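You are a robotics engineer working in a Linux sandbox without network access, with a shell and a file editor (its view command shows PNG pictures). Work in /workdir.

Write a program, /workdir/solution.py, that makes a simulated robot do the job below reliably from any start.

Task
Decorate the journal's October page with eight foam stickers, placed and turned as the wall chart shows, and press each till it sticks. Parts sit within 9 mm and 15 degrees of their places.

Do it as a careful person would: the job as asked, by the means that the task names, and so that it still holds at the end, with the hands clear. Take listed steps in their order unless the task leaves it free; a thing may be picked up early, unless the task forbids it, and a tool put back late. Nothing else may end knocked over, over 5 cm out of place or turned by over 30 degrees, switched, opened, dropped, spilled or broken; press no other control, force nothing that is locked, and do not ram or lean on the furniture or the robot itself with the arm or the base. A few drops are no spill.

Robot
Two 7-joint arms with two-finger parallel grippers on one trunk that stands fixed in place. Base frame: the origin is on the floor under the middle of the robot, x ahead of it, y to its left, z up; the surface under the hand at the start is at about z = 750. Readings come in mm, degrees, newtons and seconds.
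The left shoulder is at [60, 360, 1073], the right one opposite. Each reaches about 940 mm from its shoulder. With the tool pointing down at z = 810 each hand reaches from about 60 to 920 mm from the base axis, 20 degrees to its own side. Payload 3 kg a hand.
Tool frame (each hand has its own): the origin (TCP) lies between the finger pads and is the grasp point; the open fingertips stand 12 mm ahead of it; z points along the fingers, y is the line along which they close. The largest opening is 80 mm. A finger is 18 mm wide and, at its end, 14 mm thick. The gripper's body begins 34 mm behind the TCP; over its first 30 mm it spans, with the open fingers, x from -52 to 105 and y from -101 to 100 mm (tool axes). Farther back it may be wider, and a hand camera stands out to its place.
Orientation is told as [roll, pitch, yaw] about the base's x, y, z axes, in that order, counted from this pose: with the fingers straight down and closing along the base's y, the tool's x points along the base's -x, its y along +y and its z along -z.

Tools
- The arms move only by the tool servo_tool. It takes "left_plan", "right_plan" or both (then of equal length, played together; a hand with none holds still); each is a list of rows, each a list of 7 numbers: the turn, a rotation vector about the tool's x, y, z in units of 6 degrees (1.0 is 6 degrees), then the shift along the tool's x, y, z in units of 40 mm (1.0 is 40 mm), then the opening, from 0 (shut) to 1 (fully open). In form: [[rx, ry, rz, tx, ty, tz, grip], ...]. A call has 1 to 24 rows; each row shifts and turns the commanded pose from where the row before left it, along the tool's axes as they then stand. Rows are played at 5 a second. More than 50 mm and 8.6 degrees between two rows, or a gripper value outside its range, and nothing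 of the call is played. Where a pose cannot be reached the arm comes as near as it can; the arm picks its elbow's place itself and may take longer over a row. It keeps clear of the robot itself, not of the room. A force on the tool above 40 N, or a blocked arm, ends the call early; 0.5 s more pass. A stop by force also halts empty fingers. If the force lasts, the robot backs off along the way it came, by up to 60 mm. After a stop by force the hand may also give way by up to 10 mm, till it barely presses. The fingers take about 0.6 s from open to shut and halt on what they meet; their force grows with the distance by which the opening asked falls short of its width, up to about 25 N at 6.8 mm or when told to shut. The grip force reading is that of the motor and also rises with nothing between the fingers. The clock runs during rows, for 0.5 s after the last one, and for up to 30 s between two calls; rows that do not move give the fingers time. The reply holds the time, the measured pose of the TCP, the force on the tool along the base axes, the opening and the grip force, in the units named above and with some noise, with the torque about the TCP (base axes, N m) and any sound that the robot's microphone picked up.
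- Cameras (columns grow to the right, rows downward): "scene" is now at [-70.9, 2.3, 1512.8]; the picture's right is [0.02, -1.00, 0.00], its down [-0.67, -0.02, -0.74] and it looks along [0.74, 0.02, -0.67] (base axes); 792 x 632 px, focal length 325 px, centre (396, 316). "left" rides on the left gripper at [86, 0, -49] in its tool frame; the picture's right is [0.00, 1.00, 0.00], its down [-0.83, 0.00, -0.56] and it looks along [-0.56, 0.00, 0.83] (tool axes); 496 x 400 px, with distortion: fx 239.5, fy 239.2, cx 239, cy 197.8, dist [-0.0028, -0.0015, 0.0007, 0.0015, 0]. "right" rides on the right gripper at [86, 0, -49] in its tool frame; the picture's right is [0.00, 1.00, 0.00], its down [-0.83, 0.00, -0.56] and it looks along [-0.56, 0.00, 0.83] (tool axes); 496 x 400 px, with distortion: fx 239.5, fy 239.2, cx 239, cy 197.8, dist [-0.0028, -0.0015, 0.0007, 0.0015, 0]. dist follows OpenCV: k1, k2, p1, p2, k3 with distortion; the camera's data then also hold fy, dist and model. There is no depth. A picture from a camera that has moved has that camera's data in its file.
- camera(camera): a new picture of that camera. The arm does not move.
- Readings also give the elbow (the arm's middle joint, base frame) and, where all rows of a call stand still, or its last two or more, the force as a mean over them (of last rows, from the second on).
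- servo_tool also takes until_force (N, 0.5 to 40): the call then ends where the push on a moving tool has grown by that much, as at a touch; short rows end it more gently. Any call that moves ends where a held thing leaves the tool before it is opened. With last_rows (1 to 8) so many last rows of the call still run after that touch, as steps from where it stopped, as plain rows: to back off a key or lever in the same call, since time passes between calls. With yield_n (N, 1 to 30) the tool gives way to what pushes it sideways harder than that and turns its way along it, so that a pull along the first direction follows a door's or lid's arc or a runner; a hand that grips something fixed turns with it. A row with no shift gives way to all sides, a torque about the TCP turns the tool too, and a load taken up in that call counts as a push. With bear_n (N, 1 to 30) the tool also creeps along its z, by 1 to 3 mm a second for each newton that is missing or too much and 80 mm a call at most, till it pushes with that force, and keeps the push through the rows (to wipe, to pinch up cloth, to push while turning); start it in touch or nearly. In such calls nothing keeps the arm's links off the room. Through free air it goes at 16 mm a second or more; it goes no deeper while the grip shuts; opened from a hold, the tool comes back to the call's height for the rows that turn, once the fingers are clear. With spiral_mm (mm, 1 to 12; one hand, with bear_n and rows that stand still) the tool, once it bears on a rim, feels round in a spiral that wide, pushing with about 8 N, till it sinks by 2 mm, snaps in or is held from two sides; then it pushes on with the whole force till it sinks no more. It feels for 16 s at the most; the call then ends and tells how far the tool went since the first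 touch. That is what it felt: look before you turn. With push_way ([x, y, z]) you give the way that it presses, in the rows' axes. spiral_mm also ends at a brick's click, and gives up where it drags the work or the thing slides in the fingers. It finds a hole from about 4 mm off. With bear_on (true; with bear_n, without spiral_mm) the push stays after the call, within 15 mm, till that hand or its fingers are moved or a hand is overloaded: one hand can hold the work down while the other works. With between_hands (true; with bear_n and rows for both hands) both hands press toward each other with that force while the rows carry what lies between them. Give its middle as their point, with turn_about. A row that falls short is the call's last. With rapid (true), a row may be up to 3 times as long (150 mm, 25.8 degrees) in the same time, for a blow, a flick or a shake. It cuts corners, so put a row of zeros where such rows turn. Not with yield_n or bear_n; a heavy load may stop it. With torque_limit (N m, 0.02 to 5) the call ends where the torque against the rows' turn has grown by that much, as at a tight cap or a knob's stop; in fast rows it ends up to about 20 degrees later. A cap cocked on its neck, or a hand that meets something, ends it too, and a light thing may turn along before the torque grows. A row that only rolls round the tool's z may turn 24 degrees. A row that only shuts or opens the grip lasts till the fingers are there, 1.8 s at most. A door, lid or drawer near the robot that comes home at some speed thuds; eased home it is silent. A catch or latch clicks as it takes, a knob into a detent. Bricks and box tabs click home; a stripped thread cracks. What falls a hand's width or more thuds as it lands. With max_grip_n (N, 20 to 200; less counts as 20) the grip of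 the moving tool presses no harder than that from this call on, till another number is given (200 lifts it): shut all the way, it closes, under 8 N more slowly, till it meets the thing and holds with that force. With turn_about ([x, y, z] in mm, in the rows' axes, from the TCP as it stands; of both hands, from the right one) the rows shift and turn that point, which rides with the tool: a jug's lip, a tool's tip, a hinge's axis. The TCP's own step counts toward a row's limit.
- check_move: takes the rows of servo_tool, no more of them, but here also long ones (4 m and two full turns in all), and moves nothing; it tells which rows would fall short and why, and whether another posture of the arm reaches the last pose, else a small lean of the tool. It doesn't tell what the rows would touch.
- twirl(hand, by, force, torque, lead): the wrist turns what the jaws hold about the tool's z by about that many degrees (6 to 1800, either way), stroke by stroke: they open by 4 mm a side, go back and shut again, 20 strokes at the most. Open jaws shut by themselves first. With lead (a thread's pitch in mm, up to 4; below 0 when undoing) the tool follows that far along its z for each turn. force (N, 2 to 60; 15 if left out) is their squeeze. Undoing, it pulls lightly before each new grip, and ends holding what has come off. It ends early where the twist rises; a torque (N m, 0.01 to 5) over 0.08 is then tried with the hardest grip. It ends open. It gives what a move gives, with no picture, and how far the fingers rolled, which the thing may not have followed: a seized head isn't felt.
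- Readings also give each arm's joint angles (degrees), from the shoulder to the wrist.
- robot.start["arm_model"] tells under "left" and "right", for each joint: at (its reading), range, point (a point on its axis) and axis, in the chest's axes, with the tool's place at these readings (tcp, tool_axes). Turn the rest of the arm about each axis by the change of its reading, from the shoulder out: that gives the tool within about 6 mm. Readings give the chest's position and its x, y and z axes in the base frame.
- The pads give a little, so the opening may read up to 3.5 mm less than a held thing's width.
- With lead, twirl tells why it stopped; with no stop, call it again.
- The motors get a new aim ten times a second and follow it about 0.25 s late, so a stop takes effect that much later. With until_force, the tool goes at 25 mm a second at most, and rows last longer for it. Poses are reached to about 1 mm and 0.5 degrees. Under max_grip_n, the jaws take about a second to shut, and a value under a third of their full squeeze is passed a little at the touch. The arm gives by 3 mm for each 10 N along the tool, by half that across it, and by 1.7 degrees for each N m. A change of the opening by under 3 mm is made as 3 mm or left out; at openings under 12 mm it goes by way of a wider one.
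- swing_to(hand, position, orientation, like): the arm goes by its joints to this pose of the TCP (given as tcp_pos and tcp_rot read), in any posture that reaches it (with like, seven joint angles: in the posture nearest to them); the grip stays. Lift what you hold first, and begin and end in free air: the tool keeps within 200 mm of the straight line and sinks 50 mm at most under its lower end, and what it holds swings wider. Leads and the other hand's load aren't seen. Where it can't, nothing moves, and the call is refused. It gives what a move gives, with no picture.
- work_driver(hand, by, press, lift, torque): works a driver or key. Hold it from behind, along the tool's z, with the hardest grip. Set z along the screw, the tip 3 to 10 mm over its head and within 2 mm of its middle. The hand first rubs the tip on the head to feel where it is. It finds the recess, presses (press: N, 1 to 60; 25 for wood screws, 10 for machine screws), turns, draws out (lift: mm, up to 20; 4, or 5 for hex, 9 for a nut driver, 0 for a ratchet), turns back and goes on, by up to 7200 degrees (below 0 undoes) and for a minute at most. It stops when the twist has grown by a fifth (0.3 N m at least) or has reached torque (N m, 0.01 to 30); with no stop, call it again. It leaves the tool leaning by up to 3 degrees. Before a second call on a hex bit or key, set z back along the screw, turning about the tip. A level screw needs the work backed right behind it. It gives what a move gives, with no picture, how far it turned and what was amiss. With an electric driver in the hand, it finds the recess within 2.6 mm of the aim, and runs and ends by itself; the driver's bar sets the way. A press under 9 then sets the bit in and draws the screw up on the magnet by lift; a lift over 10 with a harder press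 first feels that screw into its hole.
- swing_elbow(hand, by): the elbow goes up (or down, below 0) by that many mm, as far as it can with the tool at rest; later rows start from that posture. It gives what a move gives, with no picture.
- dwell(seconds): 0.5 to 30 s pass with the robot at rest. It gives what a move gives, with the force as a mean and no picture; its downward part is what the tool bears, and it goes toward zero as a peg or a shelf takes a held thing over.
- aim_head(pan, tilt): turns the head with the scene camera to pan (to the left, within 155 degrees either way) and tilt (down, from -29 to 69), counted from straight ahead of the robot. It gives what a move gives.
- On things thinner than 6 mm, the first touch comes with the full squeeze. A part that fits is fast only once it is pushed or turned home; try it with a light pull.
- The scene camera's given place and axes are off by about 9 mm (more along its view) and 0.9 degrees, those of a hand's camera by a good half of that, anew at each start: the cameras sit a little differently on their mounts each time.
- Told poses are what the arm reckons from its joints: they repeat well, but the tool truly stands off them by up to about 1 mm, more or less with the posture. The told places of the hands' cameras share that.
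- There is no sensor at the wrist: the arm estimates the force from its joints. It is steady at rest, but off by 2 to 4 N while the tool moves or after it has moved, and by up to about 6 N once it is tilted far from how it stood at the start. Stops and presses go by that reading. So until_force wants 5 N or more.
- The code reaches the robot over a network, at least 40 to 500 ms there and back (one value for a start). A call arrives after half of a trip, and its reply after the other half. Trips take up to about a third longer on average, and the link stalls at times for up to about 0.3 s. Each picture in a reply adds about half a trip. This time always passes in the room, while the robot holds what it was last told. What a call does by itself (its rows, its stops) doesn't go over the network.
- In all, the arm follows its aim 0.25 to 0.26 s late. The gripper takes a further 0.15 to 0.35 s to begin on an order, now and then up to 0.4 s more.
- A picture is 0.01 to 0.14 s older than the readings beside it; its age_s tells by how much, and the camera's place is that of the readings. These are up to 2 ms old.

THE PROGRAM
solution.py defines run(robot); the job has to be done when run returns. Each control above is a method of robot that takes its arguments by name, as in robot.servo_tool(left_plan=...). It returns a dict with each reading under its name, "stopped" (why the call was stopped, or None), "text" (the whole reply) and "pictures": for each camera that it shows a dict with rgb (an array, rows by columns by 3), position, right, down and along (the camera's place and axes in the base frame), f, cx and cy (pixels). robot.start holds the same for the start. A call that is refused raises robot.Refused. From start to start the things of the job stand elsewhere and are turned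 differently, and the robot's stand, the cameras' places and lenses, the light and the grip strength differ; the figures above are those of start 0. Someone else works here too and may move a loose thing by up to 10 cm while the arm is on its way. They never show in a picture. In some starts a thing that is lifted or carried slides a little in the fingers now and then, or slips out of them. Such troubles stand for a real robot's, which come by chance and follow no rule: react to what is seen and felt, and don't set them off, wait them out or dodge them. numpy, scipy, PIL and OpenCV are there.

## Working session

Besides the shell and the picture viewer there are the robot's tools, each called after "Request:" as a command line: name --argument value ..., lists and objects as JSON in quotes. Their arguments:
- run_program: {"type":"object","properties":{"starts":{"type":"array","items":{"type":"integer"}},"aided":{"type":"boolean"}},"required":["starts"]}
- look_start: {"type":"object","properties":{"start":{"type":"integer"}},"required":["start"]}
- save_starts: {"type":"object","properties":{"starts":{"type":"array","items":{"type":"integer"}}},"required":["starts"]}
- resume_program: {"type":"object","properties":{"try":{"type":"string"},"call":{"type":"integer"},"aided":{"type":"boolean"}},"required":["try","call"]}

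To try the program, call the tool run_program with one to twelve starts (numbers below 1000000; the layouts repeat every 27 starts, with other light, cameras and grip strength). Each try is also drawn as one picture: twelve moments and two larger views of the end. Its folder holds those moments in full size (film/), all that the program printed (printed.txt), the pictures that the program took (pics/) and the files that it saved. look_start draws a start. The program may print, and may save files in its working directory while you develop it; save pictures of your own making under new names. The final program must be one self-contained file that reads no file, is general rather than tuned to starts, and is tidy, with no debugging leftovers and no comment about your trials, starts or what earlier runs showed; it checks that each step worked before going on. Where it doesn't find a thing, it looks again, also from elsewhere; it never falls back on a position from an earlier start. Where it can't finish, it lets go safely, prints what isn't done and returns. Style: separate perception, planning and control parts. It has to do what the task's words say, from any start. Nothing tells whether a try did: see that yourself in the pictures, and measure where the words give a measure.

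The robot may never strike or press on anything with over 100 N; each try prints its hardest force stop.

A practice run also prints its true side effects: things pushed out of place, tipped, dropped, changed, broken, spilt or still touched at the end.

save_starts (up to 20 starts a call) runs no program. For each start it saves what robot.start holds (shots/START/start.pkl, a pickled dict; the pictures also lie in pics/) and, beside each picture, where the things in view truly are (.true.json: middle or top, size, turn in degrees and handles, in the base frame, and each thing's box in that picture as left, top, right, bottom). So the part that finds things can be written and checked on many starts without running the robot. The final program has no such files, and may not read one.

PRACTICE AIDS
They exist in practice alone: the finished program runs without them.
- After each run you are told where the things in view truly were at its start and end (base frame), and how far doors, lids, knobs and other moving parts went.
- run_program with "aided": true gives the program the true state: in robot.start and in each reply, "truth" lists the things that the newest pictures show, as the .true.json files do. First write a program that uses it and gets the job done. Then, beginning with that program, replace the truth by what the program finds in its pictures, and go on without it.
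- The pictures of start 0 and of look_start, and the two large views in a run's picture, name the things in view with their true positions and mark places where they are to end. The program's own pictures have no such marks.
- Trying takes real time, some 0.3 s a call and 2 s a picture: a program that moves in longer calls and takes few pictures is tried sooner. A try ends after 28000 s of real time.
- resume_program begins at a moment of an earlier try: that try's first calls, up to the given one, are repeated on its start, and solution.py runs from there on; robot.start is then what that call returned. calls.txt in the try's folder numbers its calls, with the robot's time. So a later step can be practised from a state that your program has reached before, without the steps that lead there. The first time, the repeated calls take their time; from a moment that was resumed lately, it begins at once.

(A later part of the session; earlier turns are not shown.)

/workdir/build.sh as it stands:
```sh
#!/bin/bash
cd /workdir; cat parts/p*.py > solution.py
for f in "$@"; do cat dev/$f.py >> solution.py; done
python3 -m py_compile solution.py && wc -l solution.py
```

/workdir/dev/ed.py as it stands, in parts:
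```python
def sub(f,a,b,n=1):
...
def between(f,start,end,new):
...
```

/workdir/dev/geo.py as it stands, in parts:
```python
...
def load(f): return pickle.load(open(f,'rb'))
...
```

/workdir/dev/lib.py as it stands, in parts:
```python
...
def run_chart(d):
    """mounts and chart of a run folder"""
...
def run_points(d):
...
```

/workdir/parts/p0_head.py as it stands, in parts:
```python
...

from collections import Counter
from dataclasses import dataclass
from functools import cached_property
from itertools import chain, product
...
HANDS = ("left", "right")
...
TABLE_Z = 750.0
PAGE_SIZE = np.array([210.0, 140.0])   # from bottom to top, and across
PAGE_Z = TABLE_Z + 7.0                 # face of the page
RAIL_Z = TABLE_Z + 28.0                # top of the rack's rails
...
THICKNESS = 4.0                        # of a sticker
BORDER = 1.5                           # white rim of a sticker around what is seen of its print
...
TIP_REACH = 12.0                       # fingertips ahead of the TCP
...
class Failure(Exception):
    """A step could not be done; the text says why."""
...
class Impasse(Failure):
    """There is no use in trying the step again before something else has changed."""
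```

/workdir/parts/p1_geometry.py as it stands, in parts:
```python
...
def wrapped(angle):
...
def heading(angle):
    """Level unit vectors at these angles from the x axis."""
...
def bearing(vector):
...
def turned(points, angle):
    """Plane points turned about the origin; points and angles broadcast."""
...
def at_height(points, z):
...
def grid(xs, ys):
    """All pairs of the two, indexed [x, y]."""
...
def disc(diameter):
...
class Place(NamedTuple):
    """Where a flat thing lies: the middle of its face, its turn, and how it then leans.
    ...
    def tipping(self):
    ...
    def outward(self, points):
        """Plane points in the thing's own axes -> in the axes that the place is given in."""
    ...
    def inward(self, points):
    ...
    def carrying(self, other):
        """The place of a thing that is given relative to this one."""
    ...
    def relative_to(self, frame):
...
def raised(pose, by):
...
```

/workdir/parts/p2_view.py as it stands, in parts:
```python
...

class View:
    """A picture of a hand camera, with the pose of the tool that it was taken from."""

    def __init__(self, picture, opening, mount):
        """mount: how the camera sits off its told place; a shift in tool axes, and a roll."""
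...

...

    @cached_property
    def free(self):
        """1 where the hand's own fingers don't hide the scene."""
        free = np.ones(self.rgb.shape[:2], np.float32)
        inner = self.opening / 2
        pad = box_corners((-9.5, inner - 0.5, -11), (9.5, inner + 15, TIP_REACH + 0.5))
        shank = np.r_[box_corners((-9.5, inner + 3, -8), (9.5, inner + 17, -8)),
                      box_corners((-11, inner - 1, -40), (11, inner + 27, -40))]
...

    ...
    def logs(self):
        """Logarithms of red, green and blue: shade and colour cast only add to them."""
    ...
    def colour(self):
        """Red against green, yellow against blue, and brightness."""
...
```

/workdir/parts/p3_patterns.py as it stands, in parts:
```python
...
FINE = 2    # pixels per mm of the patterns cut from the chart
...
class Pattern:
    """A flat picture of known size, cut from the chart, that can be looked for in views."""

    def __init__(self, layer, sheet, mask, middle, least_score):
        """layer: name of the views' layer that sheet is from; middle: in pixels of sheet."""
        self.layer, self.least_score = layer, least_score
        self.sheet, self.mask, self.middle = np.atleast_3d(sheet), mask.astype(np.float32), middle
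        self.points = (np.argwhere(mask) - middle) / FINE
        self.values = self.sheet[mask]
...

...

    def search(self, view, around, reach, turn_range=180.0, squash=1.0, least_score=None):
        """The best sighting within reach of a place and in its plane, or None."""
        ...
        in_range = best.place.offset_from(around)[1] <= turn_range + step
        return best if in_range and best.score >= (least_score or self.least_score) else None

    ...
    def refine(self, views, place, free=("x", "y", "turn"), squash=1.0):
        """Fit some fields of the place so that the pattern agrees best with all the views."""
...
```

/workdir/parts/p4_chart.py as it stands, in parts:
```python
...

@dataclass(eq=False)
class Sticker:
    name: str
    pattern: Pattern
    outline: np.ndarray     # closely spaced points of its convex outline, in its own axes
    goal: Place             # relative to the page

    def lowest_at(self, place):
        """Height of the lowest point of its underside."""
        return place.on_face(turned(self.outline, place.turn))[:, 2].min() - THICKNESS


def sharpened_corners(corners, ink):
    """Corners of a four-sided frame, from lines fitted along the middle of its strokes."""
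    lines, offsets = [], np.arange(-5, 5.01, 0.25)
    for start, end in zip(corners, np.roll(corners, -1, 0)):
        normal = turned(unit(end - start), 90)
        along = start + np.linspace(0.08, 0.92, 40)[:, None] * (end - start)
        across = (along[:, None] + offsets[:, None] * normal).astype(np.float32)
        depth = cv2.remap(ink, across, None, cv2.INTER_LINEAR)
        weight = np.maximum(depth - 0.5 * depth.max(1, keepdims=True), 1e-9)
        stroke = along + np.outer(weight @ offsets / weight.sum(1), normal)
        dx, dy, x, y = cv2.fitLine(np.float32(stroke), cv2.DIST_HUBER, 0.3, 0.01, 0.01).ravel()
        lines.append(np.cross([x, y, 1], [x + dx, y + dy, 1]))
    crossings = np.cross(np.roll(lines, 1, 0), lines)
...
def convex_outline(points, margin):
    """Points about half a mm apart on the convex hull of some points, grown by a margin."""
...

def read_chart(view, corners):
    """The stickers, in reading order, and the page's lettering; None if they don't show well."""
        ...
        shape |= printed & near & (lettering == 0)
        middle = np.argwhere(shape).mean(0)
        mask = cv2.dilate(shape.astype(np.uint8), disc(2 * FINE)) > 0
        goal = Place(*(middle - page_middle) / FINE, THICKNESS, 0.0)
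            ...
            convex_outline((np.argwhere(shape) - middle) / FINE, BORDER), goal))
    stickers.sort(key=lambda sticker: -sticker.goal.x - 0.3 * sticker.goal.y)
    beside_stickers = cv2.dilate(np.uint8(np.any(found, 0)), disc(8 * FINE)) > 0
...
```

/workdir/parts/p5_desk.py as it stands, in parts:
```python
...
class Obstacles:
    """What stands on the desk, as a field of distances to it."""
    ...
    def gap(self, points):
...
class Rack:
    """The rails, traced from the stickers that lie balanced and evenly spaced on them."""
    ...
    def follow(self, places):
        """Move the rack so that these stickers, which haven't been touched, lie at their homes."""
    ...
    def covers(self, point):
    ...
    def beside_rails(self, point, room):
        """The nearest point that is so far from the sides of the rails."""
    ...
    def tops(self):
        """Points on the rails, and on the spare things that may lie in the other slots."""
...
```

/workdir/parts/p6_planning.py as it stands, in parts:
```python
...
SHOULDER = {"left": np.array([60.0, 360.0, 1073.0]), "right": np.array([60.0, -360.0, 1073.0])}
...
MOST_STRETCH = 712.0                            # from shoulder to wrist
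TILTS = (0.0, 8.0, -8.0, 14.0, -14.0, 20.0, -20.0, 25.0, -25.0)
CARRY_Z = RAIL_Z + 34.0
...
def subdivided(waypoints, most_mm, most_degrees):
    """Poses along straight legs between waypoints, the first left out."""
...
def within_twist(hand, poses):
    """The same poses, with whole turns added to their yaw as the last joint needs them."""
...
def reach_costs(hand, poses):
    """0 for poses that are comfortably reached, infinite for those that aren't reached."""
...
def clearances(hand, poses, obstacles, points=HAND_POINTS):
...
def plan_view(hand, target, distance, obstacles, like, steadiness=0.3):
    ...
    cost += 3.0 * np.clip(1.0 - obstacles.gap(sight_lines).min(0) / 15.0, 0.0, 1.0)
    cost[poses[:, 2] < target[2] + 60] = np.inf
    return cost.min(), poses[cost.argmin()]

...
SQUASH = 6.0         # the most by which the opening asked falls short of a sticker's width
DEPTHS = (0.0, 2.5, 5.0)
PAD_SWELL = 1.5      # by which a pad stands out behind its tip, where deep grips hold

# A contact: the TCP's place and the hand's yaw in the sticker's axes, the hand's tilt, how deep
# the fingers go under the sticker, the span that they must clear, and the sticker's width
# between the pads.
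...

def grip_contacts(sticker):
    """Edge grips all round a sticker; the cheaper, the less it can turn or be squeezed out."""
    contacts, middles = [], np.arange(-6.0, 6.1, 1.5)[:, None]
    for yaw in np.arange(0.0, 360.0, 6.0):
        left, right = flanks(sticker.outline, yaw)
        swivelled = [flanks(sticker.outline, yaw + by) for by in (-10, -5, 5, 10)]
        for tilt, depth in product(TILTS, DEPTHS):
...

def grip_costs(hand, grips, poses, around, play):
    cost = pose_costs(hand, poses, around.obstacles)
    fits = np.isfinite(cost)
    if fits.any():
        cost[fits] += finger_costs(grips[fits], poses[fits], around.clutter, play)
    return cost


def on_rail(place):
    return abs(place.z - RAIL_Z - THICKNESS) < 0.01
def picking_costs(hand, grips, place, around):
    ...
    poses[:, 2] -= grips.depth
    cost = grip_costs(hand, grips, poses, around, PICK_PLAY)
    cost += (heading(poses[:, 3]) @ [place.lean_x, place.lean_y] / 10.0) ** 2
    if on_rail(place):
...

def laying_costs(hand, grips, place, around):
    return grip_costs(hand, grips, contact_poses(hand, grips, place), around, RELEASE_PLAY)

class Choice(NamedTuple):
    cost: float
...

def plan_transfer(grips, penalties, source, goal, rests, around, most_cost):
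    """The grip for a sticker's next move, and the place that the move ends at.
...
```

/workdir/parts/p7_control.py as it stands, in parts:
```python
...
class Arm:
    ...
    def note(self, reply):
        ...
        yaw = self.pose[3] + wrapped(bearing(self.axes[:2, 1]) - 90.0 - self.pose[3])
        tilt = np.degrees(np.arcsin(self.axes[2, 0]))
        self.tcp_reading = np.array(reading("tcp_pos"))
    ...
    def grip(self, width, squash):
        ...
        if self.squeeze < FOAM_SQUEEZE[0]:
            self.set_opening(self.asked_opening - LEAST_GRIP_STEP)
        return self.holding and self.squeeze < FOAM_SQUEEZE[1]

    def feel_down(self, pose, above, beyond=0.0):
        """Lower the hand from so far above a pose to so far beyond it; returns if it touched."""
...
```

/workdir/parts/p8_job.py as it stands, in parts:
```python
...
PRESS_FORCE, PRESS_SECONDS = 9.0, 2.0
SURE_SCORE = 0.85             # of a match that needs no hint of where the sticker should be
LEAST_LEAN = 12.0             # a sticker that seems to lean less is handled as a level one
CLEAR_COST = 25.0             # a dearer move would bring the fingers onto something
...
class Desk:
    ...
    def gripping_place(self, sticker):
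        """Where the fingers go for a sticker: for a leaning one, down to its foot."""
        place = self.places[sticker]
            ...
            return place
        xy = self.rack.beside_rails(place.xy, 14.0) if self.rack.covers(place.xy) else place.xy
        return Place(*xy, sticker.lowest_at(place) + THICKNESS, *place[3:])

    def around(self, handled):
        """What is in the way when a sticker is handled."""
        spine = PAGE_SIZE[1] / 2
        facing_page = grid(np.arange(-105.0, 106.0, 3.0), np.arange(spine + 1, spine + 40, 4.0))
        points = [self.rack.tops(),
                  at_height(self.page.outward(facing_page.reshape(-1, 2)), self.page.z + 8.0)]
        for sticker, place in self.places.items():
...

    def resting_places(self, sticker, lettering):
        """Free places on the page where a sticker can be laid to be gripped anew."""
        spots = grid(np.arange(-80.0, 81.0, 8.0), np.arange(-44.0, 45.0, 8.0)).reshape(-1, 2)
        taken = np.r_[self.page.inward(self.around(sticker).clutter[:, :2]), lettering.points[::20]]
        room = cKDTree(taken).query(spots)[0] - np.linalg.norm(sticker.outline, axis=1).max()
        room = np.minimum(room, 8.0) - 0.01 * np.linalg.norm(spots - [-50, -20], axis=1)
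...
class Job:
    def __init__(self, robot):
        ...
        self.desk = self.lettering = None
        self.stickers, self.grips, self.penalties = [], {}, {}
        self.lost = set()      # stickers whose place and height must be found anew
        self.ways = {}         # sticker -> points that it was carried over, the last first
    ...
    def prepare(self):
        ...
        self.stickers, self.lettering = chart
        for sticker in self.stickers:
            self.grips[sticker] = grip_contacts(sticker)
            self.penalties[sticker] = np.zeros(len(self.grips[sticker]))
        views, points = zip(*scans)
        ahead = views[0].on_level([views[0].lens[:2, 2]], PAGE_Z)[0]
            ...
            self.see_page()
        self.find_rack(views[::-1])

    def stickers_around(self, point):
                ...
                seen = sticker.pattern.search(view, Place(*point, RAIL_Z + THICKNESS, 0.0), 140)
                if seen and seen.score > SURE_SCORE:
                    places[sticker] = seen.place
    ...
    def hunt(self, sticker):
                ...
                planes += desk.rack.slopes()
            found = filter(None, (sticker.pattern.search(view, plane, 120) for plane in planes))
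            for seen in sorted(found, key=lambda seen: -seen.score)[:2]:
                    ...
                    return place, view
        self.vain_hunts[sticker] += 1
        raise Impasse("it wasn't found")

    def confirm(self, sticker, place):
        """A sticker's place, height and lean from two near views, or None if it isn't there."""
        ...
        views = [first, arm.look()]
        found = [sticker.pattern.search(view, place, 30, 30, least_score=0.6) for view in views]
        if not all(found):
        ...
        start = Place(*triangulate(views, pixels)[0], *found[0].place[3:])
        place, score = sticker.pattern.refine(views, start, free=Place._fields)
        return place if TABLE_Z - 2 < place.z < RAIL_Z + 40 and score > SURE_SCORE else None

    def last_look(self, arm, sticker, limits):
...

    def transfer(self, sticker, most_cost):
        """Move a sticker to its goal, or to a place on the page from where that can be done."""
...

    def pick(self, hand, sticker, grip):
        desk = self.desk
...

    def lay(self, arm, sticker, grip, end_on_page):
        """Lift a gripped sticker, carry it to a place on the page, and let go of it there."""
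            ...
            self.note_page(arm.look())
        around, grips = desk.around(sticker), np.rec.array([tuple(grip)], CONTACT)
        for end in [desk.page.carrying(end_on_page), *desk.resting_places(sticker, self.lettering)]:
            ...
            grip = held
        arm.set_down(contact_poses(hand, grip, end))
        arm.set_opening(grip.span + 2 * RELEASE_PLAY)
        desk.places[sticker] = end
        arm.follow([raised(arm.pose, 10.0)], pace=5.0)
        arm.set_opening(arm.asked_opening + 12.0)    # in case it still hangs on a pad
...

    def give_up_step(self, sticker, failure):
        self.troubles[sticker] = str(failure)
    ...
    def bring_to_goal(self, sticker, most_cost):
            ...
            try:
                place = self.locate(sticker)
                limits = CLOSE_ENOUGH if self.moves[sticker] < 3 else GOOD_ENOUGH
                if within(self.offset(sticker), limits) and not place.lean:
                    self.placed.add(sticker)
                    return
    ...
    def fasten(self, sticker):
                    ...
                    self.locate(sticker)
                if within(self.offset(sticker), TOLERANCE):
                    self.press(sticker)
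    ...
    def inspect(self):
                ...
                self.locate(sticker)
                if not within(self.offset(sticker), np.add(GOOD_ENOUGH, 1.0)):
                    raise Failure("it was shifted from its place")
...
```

```bash
cd /workdir && cat > dev/t_far.py <<'EOF'
exec(open('/workdir/dev/lib.py').read())
import os
def world(s,run='024'):
    d=f'/workdir/runs/{run}_start{s}'; c=f'/workdir/view/w{s}.pkl'
    M,(S,L)=run_chart(d)
    if not os.path.exists(c): pickle.dump(run_points(d),open(c,'wb'))
    import re
    T=open(d+'/log.txt').read()
    pg=[float(x) for x in re.search(r'note_page View -> True \w+ \((.*?)\)',T)[1].split()]
    rk=[float(x) for x in re.search(r'note_rack View \(.*?\) -> None \((.*?)\)',T)[1].split()]
    D=Desk(Obstacles(pickle.load(open(c,'rb'))),Place(*pg))
    REL=np.array([(68,0),(-60,56),(0,56),(68,56),(-60,0),(-60,-56),(0,0),(0,-56.)])+[5.5,0]; DT=[-10,0,20,0,0,-20,0,20]
    D.places={k:Place(*(rk[:2]+turned(r-(turned(k.outline,dt).min(0)+turned(k.outline,dt).max(0))/2,rk[3])),782.,rk[3]+dt) for k,r,dt in zip(S,REL,DT)}; D.rack=Rack(D.places)
    return D,S,L
if __name__=='__main__':
  for s,k,p in ((1005,0,(874.7,-57.4,767.3,2.3,-5,41)),(1008,0,(853.3,-44.5,767.7,13.5,-14,40)),(1008,3,(834.2,9.1,763.8,85.1,-13,31)),(1011,0,(842.1,-24.4,767.4,-8.2,2,42)),(1013,0,(881.8,10.7,761,-16.9,-1,18))):
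    D,S,L=world(s); k=S[k]; D.places[k]=Place(*p); src=D.gripping_place(k); G=grip_contacts(k); A=D.around(k); print(s,np.round(src))
    for h in HANDS:
        c=picking_costs(h,G,src,A); P=contact_poses(h,G,src); ok=G.depth==0
        r=reach_costs(h,P); gap=clearances(h,P,D.obstacles); al=np.abs(heading(P[:,3])@[src.lean_x,src.lean_y])<15
        i=(c+G.cost).argmin(); print('  ',h,'reachable',np.sum(ok&np.isfinite(r)),'aligned',np.sum(ok&al&np.isfinite(r)),'gaps',np.sort(gap[ok&al&np.isfinite(r)])[-3:],'best',G[i].yaw,G[i].tilt,c[i]+G.cost[i], 'lay',[round(laying_costs(h,G[i:i+1],x,A)[0],1) for x in D.resting_places(k,L)[:10]])
EOF
python3 dev/t_far.py
```

```text
1005 [875. -57. 754.   2.  -5.  41.]
   left reachable 0 aligned 0 gaps [] best 0.0 0.0 inf lay [np.float64(0.0), np.float64(0.0), np.float64(0.0), np.float64(0.0), np.float64(0.0), np.float64(inf), np.float64(0.0), np.float64(inf), np.float64(0.0), np.float64(0.0)]
   right reachable 0 aligned 0 gaps [] best 0.0 0.0 inf lay [np.float64(0.0), np.float64(0.0), np.float64(0.0), np.float64(0.0), np.float64(inf), np.float64(0.0), np.float64(inf), np.float64(0.0), np.float64(0.0), np.float64(0.0)]
1008 [853. -44. 754.  14. -14.  40.]
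   left reachable 0 aligned 0 gaps [] best 0.0 0.0 inf lay [np.float64(0.0), np.float64(0.0), np.float64(0.0), np.float64(0.0), np.float64(0.0), np.float64(inf), np.float64(0.0), np.float64(inf), np.float64(0.0), np.float64(0.0)]
   right reachable 8 aligned 8 gaps [-2. -2. -2.] best 0.0 0.0 inf lay [np.float64(0.0), np.float64(0.0), np.float64(0.0), np.float64(0.0), np.float64(inf), np.float64(0.0), np.float64(inf), np.float64(0.0), np.float64(0.0), np.float64(0.0)]
1008 [834.   9. 754.  85. -13.  31.]
   left reachable 21 aligned 4 gaps [-43.68 -39.84 -39.84] best 0.0 0.0 inf lay [np.float64(0.0), np.float64(0.0), np.float64(0.0), np.float64(0.0), np.float64(0.0), np.float64(inf), np.float64(0.0), np.float64(inf), np.float64(0.0), np.float64(0.0)]
   right reachable 8 aligned 8 gaps [-2. -2. -2.] best 0.0 0.0 inf lay [np.float64(0.0), np.float64(0.0), np.float64(0.0), np.float64(0.0), np.float64(inf), np.float64(0.0), np.float64(inf), np.float64(0.0), np.float64(0.0), np.float64(0.0)]
1011 [842. -24. 754.  -8.   2.  42.]
   left reachable 0 aligned 0 gaps [] best 0.0 0.0 inf lay [np.float64(0.0), np.float64(0.0), np.float64(0.0), np.float64(0.0), np.float64(0.0), np.float64(0.7), np.float64(0.0), np.float64(inf), np.float64(0.1), np.float64(0.0)]
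   right reachable 19 aligned 8 gaps [1.75 1.76 1.76] best 0.0 0.0 inf lay [np.float64(0.0), np.float64(0.0), np.float64(0.0), np.float64(0.0), np.float64(inf), np.float64(0.0), np.float64(inf), np.float64(0.6), np.float64(0.2), np.float64(0.0)]
1013 [882.  11. 754. -17.  -1.  18.]
   left reachable 0 aligned 0 gaps [] best 0.0 0.0 inf lay [np.float64(0.0), np.float64(0.0), np.float64(0.0), np.float64(0.0), np.float64(0.0), np.float64(0.2), np.float64(0.0), np.float64(inf), np.float64(0.0), np.float64(0.0)]
   right reachable 0 aligned 0 gaps [] best 0.0 0.0 inf lay [np.float64(inf), np.float64(inf), np.float64(inf), np.float64(inf), np.float64(inf), np.float64(inf), np.float64(inf), np.float64(inf), np.float64(inf), np.float64(inf)]
```

```bash
cd /workdir && cat dev/ed.py; cp -r parts dev/parts_024; python3 - <<'EOF'
import re,glob,numpy as np
for d in sorted(glob.glob('/workdir/runs/02[34]_*')):
    T=open(d+'/log.txt').read(); T=T[:T.find('withdraw')]
    P=np.array([[float(x) for x in m.split()] for m in re.findall(r'note_page View -> True \w+ \((.*?)\)',T)]); R=np.array([[float(x) for x in m.split()] for m in re.findall(r'note_rack View \(.*?\) -> None \((.*?)\)',T)])
    if len(P): print(d[-4:],np.ptp(P[1:],0).round(0),np.ptp(R,0).round(0), [ (l.split()[0],l.split('Failure')[1][:25]) for l in T.split('\n') if '!! last_look' in l])
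EOF
```

```text
def sub(f,a,b,n=1):
    f='/workdir/parts/'+f if not f.startswith('/') else f
    import glob
    f=glob.glob(f+'*')[0]
    s=open(f).read(); assert s.count(a)>=1,(f,a); assert n==0 or s.count(a)==1,(f,a,'many'); open(f,'w').write(s.replace(a,b))
def between(f,start,end,new):
    import glob
    f=glob.glob('/workdir/parts/'+f+'*')[0]
    s=open(f).read(); i=s.index(start); j=s.index(end,i) if end else len(s); open(f,'w').write(s[:i]+new+s[j:])
1001 [6. 2. 0. 1.] [4. 2. 0. 2.] []
1002 [6. 1. 0. 0.] [4. 1. 0. 0.] []
1004 [4. 5. 0. 0.] [4. 3. 0. 1.] []
1005 [3. 3. 0. 1.] [2. 1. 0. 0.] []
1006 [2. 3. 0. 1.] [1. 3. 0. 1.] []
1007 [3. 2. 0. 1.] [4. 2. 0. 0.] []
1008 [6. 7. 0. 0.] [4. 6. 0. 1.] [('1042.5', " it wasn't where it had b")]
1009 [3. 2. 0. 0.] [5. 4. 0. 2.] []
1010 [3. 1. 0. 1.] [3. 1. 0. 1.] []
1011 [7. 6. 0. 1.] [3. 6. 0. 1.] []
1012 [5. 3. 0. 1.] [3. 1. 0. 1.] [('774.8', " it wasn't where it had b")]
1013 [2. 2. 0. 0.] [2. 2. 0. 0.] []
1014 [3. 4. 0. 1.] [2. 4. 0. 0.] []
1015 [5. 2. 0. 0.] [2. 1. 0. 0.] []
1016 [2. 4. 0. 1.] [3. 3. 0. 0.] []
```

```bash
cd /workdir && cat > /tmp/e1.py <<'EOF'
exec(open('/workdir/dev/ed.py').read())
# ---- views
sub('p2','''    @cached_property
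    def ink(self):''','''    @cached_property
    def relief(self):
        """Near 1 on the paler side of any edge, however faint, and near -1 on the other."""
        return edge_sides(self.logs.min(2), 0.7, 1.6, 0.01)

    @cached_property
    def ink(self):''')
sub('p2','''class View:
''','''def edge_sides(layer, fine, coarse, noise):
    detail = cv2.GaussianBlur(layer, (0, 0), fine) - cv2.GaussianBlur(layer, (0, 0), coarse)
    return detail / np.hypot(detail, noise)


class View:
''')
# ---- patterns
sub('p3','''    def __init__(self, layer, sheet, mask, middle, least_score):
        """layer: name of the views' layer that sheet is from; middle: in pixels of sheet."""
        self.layer, self.least_score = layer, least_score
''','''    def __init__(self, layer, sheet, mask, middle, least_score):
        """layer: name of the views' layer that sheet is from; middle: in pixels of sheet."""
        self.layer, self.least_score = layer, least_score
        self.sure_score = least_score + 0.1     # for a match where nothing was expected
''')
sub('p3','squash=1.0, least_score=None):','squash=1.0, leniency=0.0):')
sub('p3','best.score >= (least_score or self.least_score) else None','best.score >= self.least_score - leniency else None')
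# ---- chart
between('p4','@dataclass(eq=False)\nclass Sticker:','    def lowest_at','''@dataclass(eq=False)
class Side:
    """A sticker as it shows from one side."""
    pattern: Pattern
    outline: np.ndarray     # closely spaced points of its convex outline, in its own axes


@dataclass(eq=False)
class Sticker:
    name: str
    goal: Place             # relative to the page
    face: Side
    back: Side
    up: Side                # the side that it was last seen from

    @property
    def pattern(self):
        return self.up.pattern

    @property
    def outline(self):
        return self.up.outline

''')
sub('p4','''def read_chart(view, corners):''','''def printed_face(colour, shape):
    """The face of a sticker whose print has this shape in the flattened chart."""
    middle = np.argwhere(shape).mean(0)
    mask = cv2.dilate(np.uint8(shape), disc(2 * FINE)) > 0
    return Side(Pattern("tint", colour[..., :2].copy(), mask, middle, least_score=0.75),
                convex_outline((np.argwhere(shape) - middle) / FINE, BORDER))


def blank_back(shape):
    """The back of the same sticker: only its mirrored shape shows, paler than its surroundings."""
    mirrored = shape[:, ::-1]
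    middle = np.argwhere(mirrored).mean(0)
    foam = cv2.dilate(np.uint8(mirrored), disc(2 * BORDER * FINE))
    foam = np.float32(cv2.GaussianBlur(np.float32(foam), (0, 0), 0.7 * FINE) > 0.5)
    sheet = edge_sides(foam, 0.8 * FINE, 2.0 * FINE, 0.1)
    mask = cv2.dilate(foam, disc(4 * FINE)) > 0
    return Side(Pattern("relief", sheet, mask, middle, least_score=0.58),
                convex_outline((np.argwhere(mirrored) - middle) / FINE, BORDER))


def read_chart(view, corners):''')
between('p4','''        middle = np.argwhere(shape).mean(0)
        mask = cv2.dilate(shape.astype''','    stickers.sort(','''        face = printed_face(colour, shape)
        goal = Place(*(face.pattern.middle - page_middle) / FINE, THICKNESS, 0.0)
        down, across = PAGE_SIZE / 2 - goal.xy
        stickers.append(Sticker(
            f"the sticker for {across:.0f} mm from the page's left and {down:.0f} mm from its top",
            goal, face, blank_back(shape), up=face))
''')
sub('p0','from collections import Counter','from collections import Counter, defaultdict')
sub('p0','from functools import cached_property','from functools import cached_property, lru_cache')
# ---- planning
sub('p6','TILTS = (0.0, 8.0, -8.0, 14.0, -14.0, 20.0, -20.0, 25.0, -25.0)','TILTS = (0.0, 8.0, -8.0, 14.0, -14.0, 20.0, -20.0, 25.0, -25.0, 32.0, 40.0)')
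sub('p6','cost[poses[:, 2] < target[2] + 60] = np.inf','cost[poses[:, 2] < target[2] + 50] = np.inf')
sub('p6','''def grip_contacts(sticker):
    """Edge grips all round a sticker; the cheaper, the less it can turn or be squeezed out."""''','''@lru_cache(maxsize=None)
def grip_contacts(side):
    """Edge grips all round a sticker; the cheaper, the less it can turn or be squeezed out."""''')
sub('p6','flanks(sticker.outline, yaw)','flanks(side.outline, yaw)')
sub('p6','flanks(sticker.outline, yaw + by)','flanks(side.outline, yaw + by)')
sub('p6','''DEPTHS = (0.0, 2.5, 5.0)
''','''DEPTHS = (0.0, 2.5, 5.0)
LIFTS = (0.0, THICKNESS + 1.0)    # of fingertips that let go: on the page, or over neighbours
''')
between('p6','def grip_costs(','def on_rail','')
sub('p6','''    cost = grip_costs(hand, grips, poses, around, PICK_PLAY)
''','''    cost = pose_costs(hand, poses, around.obstacles)
    fits = np.isfinite(cost)
    if fits.any():
        cost[fits] += finger_costs(grips[fits], poses[fits], around.clutter, PICK_PLAY)
''')
between('p6','def laying_costs(','class Choice','''def release_costs(grips, poses, around):
    """For each of the lifts: the cost of letting go there, with the fall that follows."""
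    return np.array([finger_costs(grips, raised(poses, lift), around.clutter, RELEASE_PLAY)
                     + lift * (lift + 2 * grips.depth) / 30.0 for lift in LIFTS])


def laying_costs(hand, grips, place, around):
    poses = contact_poses(hand, grips, place)
    cost = pose_costs(hand, poses, around.obstacles)
    fits = np.isfinite(cost)
    if fits.any():
        cost[fits] += release_costs(grips[fits], poses[fits], around).min(0)
    return cost


def toppling_costs(grips):
    """A sticker gets past upright only in a hand that took it with its camera lowered."""
    return np.where(grips.tilt <= -20.0, 0.5 * (grips.tilt + 25.0), np.inf)


def plan_toppling(hand, spots, obstacles):
    """A pose over one of the spots with the fingers nearly level, across the arm's plane."""
    poses = np.array([[*spot, TOPPLING_Z, bearing(spot - SHOULDER[hand][:2]) + way, TOPPLING_TILT]
                      for spot, way in product(spots, (-90.0, 90.0))])
    cost = pose_costs(hand, within_twist(hand, poses), obstacles) + 0.01 * np.arange(len(poses))
    if not np.isfinite(cost.min()):
        raise Failure("there is no room to turn it over")
    return within_twist(hand, poses[cost.argmin()])


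''')
sub('p6','''PAD_SWELL = 1.5      # by which a pad stands out behind its tip, where deep grips hold
''','''PAD_SWELL = 1.5      # by which a pad stands out behind its tip, where deep grips hold
TOPPLING_TILT = 85.0
TOPPLING_Z = TABLE_Z + 55.0       # as low as the gripper's body then allows
''')
between('p6','def plan_transfer(',None,'''def plan_transfer(grips, at_source, at_end, rests, around, most_cost):
    """The grip for a sticker's next move, from each hand's costs at its source and at its end.

    Where no grip suits both, the sticker is first laid on one of the resting places; that place
    is returned too, else None.
    """
    def leg(known, other_costs, rest, keep):
        choices = []
        for hand in HANDS:
            best = np.argsort(known[hand])[:keep]
            cost = known[hand][best] + other_costs(hand, grips[best], rest, around)
            choices.append(cheapest({hand: cost}, grips[best]))
        return min(choices, key=lambda choice: choice.cost)

    firsts = {hand: grips.cost + at_source[hand] for hand in HANDS}
    seconds = {hand: np.where(grips.depth, np.inf, grips.cost + at_end[hand]) for hand in HANDS}
    direct = cheapest({hand: firsts[hand] + at_end[hand] for hand in HANDS}, grips)
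    total, best = direct.cost, (direct, None)
    least = RELAY_COST + sum(min(map(np.min, costs.values())) for costs in (firsts, seconds))
    for rest in rests:
        if total <= least + 0.3:
            break
        first = leg(firsts, laying_costs, rest, 40)
        cost = RELAY_COST + first.cost + leg(seconds, picking_costs, rest, 30).cost
        if cost < total:
            total, best = cost, (first, rest)
    if total >= most_cost:
        raise Impasse("no grip on it is within reach and clear of other things")
    return best
''')
# ---- control
sub('p7','tilt = np.degrees(np.arcsin(self.axes[2, 0]))','tilt = np.degrees(np.arctan2(self.axes[2, 0], -self.axes[2, 2]))')
sub('p7','''            self.set_opening(self.asked_opening - LEAST_GRIP_STEP)
''','''            self.set_opening(self.asked_opening - LEAST_GRIP_STEP)
        elif self.squeeze > FOAM_SQUEEZE[1]:    # the fingers overshot and stay there
            self.set_opening(self.asked_opening + LEAST_GRIP_STEP)
''')
# ---- job
sub('p8','''SURE_SCORE = 0.85             # of a match that needs no hint of where the sticker should be
''','')
sub('p8','''        xy = self.rack.beside_rails(place.xy, 14.0) if self.rack.covers(place.xy) else place.xy
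        return Place(*xy, sticker.lowest_at(place) + THICKNESS, *place[3:])
''','''        xy = self.rack.beside_rails(place.xy, 14.0) if self.rack.covers(place.xy) else place.xy
        normal = place.tipping[:, 2]
        face_z = place.z - normal[:2] @ (xy - place.xy) / normal[2]
        return Place(*xy, max(sticker.lowest_at(place) + THICKNESS, face_z - 8.0), *place[3:])
''')
sub('p8','for a leaning one, down to its foot."""','for a leaning one, well down toward its foot."""')
sub('p8','''        points = [self.rack.tops(),
''','''        this_page = grid(np.linspace(-0.5, 0.5, 53), np.linspace(-0.5, 0.5, 35)) * PAGE_SIZE
        points = [self.rack.tops(),
                  at_height(self.page.outward(this_page.reshape(-1, 2)), self.page.z),
''')
sub('p8','''        taken = np.r_[self.page.inward(self.around(sticker).clutter[:, :2]), lettering.points[::20]]
''','''        taken = np.r_[self.page.inward(self.raised_things(sticker)), lettering.points[::20]]
''')
sub('p8','''    def resting_places(self''','''    def raised_things(self, handled):
        clutter = self.around(handled).clutter
        return clutter[np.abs(clutter[:, 2] - self.page.z) > 1.0, :2]

    def goal_is_free(self, sticker):
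        room = np.float32(self.page.carrying(sticker.goal).outward(sticker.face.outline))
        return not any(cv2.intersectConvexConvex(room, np.float32(place.outward(other.outline)))[0]
                       for other, place in self.places.items() if other is not sticker)

    def bare_spots(self, sticker):
        """Points of the table before the journal where no other sticker lies."""
        spots = self.page.outward(grid([-PAGE_SIZE[0] / 2 - 70.0], [0.0, -60.0, 60.0])[0])
        return spots[cKDTree(self.raised_things(sticker)).query(spots)[0] > 50.0]

    def resting_places(self''')
sub('p8','''        self.stickers, self.grips, self.penalties = [], {}, {}
''','''        self.stickers = []
        self.penalties = defaultdict(float)    # sticker's side -> added costs of its grips
''')
sub('p8','''        for sticker in self.stickers:
            self.grips[sticker] = grip_contacts(sticker)
            self.penalties[sticker] = np.zeros(len(self.grips[sticker]))
''','')
sub('p8','''        self.find_rack(views[::-1])
''','''        self.find_rack(views[::-1])
''')
sub('p8','seen.score > SURE_SCORE','seen.score > sticker.pattern.sure_score')
between('p8','''            found = filter(None, (sticker.pattern.search(view, plane, 120)''','''        self.vain_hunts[sticker] += 1''','''            for side in (sticker.face, sticker.back):
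                found = filter(None, (side.pattern.search(view, plane, 120) for plane in planes))
                for seen in sorted(found, key=lambda seen: -seen.score)[:2]:
                    place = self.confirm(side.pattern, seen.place)
                    if place:
                        sticker.up = side
                        return place, view
''')
sub('p8','def confirm(self, sticker, place):','def confirm(self, pattern, place):')
sub('p8','[sticker.pattern.search(view, place, 30, 30, least_score=0.6) for view in views]','[pattern.search(view, place, 30, 30, leniency=0.15) for view in views]')
sub('p8','''        place, score = sticker.pattern.refine(views, start, free=Place._fields)
        return place if TABLE_Z - 2 < place.z < RAIL_Z + 40 and score > SURE_SCORE else None
''','''        place, score = pattern.refine(views, start, free=Place._fields)
        plausible = TABLE_Z - 2 < place.z < RAIL_Z + 40
        return place if plausible and score > pattern.sure_score else None
''')
between('p8','    def transfer(self','    def pick(self','''    def plan_move(self, sticker, most_cost):
        """The grip for a sticker's next move, and the resting place if the move ends at one."""
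        desk, grips = self.desk, grip_contacts(sticker.up).copy()
        source, around = desk.gripping_place(sticker), desk.around(sticker)
        grips.span += 0.2 * source.lean
        at_source = {hand: self.with_change_of_arm(hand, self.penalties[sticker.up])
                     + picking_costs(hand, grips, source, around) for hand in HANDS}
        if sticker.up is sticker.back:
            at_end = dict.fromkeys(HANDS, toppling_costs(grips))
        elif desk.goal_is_free(sticker):
            goal = desk.page.carrying(sticker.goal)
            at_end = {hand: laying_costs(hand, grips, goal, around) for hand in HANDS}
        else:
            raise Impasse("another sticker lies in its place")
        rests = desk.resting_places(sticker, self.lettering)
        return plan_transfer(grips, at_source, at_end, rests, around, most_cost)

    def discourage(self, side, grip, by):
        """Make like grips less welcome, should the sticker need moving again."""
        grips = grip_contacts(side)
        alike = np.abs(wrapped(2 * (grips.yaw - grip.yaw))) < 20
        self.penalties[side] += by * alike * (1 + 0.5 * (grips.tilt == grip.tilt))

    def transfer(self, sticker, most_cost):
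        """Move a sticker a step on: to its goal, onto its back, or to where that can be done."""
        desk = self.desk
        (_, hand, grip), rest = self.plan_move(sticker, most_cost)
        end_on_page = rest.relative_to(desk.page) if rest else sticker.goal
        if on_rail(desk.places[sticker]) and not (grip.depth or self.arms[hand].touches):
            self.feel_page(hand, sticker)
        self.moves[sticker] += 1
        self.discourage(sticker.up, grip, 0.4)
        self.ways.pop(sticker, None)
        self.pressed.clear()    # the fingers may brush any of them loose
        try:
            arm = self.pick(hand, sticker, grip)
        except Failure:
            self.discourage(sticker.up, grip, 1.2)
            raise
        arm.trail = [arm.pose]
        try:
            arm.follow([raised(arm.pose, 12.0 + grip.depth)], pace=4.0)
            if sticker.up is sticker.back and not rest:
                self.topple(arm, sticker, grip)
            else:
                self.lay(arm, sticker, grip, end_on_page)
        except Failure:
            desk.places[sticker] = Place(*arm.pose[:2], TABLE_Z + THICKNESS, 0.0)
            self.ways[sticker] = subdivided([*arm.trail, arm.pose], 20.0, 360.0)[::-1, :2]
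            raise

    def feel_page(self, hand, sticker):
        """Touch the page at a free place, so that the hand can then skim closely over a rail."""
        for rest in self.desk.resting_places(sticker, self.lettering):
            pose = within_twist(hand, np.array([*rest.xy, PAGE_Z + TIP_REACH, rest.turn, 0.0]))
            if pose_costs(hand, pose[None], self.desk.obstacles)[0] < 1.0:
                arm = self.travel(hand, raised(pose, HOVER))
                arm.set_opening(15.0)
                arm.set_down(pose)
                arm.follow([raised(pose, HOVER)])
                return

''')
between('p8','    def lay(self','''        around, grips = desk.around(sticker), np.rec''','''    def topple(self, arm, sticker, grip):
        """Tip a held sticker past upright, low over the bare table, and let it fall on its back."""
        pose = plan_toppling(arm.hand, self.desk.bare_spots(sticker), self.desk.obstacles)
        self.carry(arm, np.r_[pose[:4], grip.tilt])
        try:
            arm.follow([pose])
            arm.set_opening(grip.span + 2 * PICK_PLAY)
        finally:
            arm.follow([np.r_[raised(pose, 10.0)[:4], 0.0]])
        self.desk.places[sticker] = Place(*pose[:2], TABLE_Z + THICKNESS, 0.0)

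    def lay(self, arm, sticker, grip, end_on_page):
        """Carry a held sticker to a place on the page, and let go of it there."""
        desk, hand = self.desk, arm.hand
        laying = contact_poses(hand, grip, desk.page.carrying(end_on_page))
        for distance in (115.0, 200.0):
            cost, pose = plan_view(hand, np.r_[desk.page.xy, PAGE_Z], distance, desk.obstacles,
                                   laying, steadiness=3.0)
            if np.isfinite(cost):
                self.carry(arm, pose)
                if self.note_page(arm.look()):
                    break
''')
sub('p8','''        arm.set_down(contact_poses(hand, grip, end))
        arm.set_opening(grip.span + 2 * RELEASE_PLAY)
        desk.places[sticker] = end
''','''        pose = contact_poses(hand, grip, end)
        lift = LIFTS[release_costs(grips, pose[None], around).argmin()]
        if lift:
            arm.feel_down(raised(pose, arm.touch_height + lift), 4.0)
        else:
            arm.set_down(pose)
        arm.set_opening(grip.span + 2 * RELEASE_PLAY)
        desk.places[sticker] = end
        self.lost.discard(sticker)
''')
sub('p8','''                if within(self.offset(sticker), limits) and not place.lean:
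''','''                if self.lies_at_goal(sticker, limits):
''')
sub('p8','''                place = self.locate(sticker)
                limits''','''                self.locate(sticker)
                limits''')
sub('p8','''    def give_up_step(''','''    def lies_at_goal(self, sticker, limits):
        flat = sticker.up is sticker.face and not self.desk.places[sticker].lean
        return flat and within(self.offset(sticker), limits)

    def give_up_step(''')
sub('p8','if within(self.offset(sticker), TOLERANCE):','if self.lies_at_goal(sticker, TOLERANCE):')
sub('p8','if not within(self.offset(sticker), np.add(GOOD_ENOUGH, 1.0)):','if not self.lies_at_goal(sticker, np.add(GOOD_ENOUGH, 1.0)):')
EOF
python3 /tmp/e1.py && ./build.sh && sed -i 's/G=grip_contacts(k)/G=grip_contacts(k.up)/' dev/t_far.py && python3 dev/t_far.py | cut -c1-130
```

```text
1993 solution.py
1005 [875. -57. 759.   2.  -5.  41.]
   left reachable 0 aligned 0 gaps [] best 0.0 0.0 inf lay [np.float64(0.0), np.float64(0.0), np.float64(0.0), np.float64(0.0), np
   right reachable 10 aligned 9 gaps [-2. -2. -2.] best 0.0 0.0 inf lay [np.float64(0.0), np.float64(0.0), np.float64(0.0), np.flo
1008 [853. -44. 760.  14. -14.  40.]
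   left reachable 0 aligned 0 gaps [] best 0.0 0.0 inf lay [np.float64(0.0), np.float64(0.0), np.float64(0.0), np.float64(0.0), np
   right reachable 30 aligned 24 gaps [-0.53 -0.53 -0.53] best 0.0 0.0 inf lay [np.float64(0.0), np.float64(0.0), np.float64(0.0),
1008 [834.   9. 756.  85. -13.  31.]
   left reachable 44 aligned 13 gaps [-32.33 -30.94 -20.31] best 0.0 0.0 inf lay [np.float64(0.0), np.float64(0.0), np.float64(0.0
   right reachable 26 aligned 22 gaps [-2. -2. -2.] best 0.0 0.0 inf lay [np.float64(0.0), np.float64(0.0), np.float64(0.0), np.fl
1011 [842. -24. 759.  -8.   2.  42.]
   left reachable 7 aligned 4 gaps [-13.09  -8.69  -2.  ] best 0.0 0.0 inf lay [np.float64(0.0), np.float64(0.0), np.float64(0.0),
   right reachable 42 aligned 23 gaps [5.79 6.02 6.77] best 198.0 25.0 11.202673835439573 lay [np.float64(0.0), np.float64(0.0), n
1013 [882.  11. 754. -17.  -1.  18.]
   left reachable 0 aligned 0 gaps [] best 0.0 0.0 inf lay [np.float64(0.0), np.float64(0.0), np.float64(0.0), np.float64(0.0), np
   right reachable 0 aligned 0 gaps [] best 0.0 0.0 inf lay [np.float64(inf), np.float64(inf), np.float64(inf), np.float64(inf), n
```

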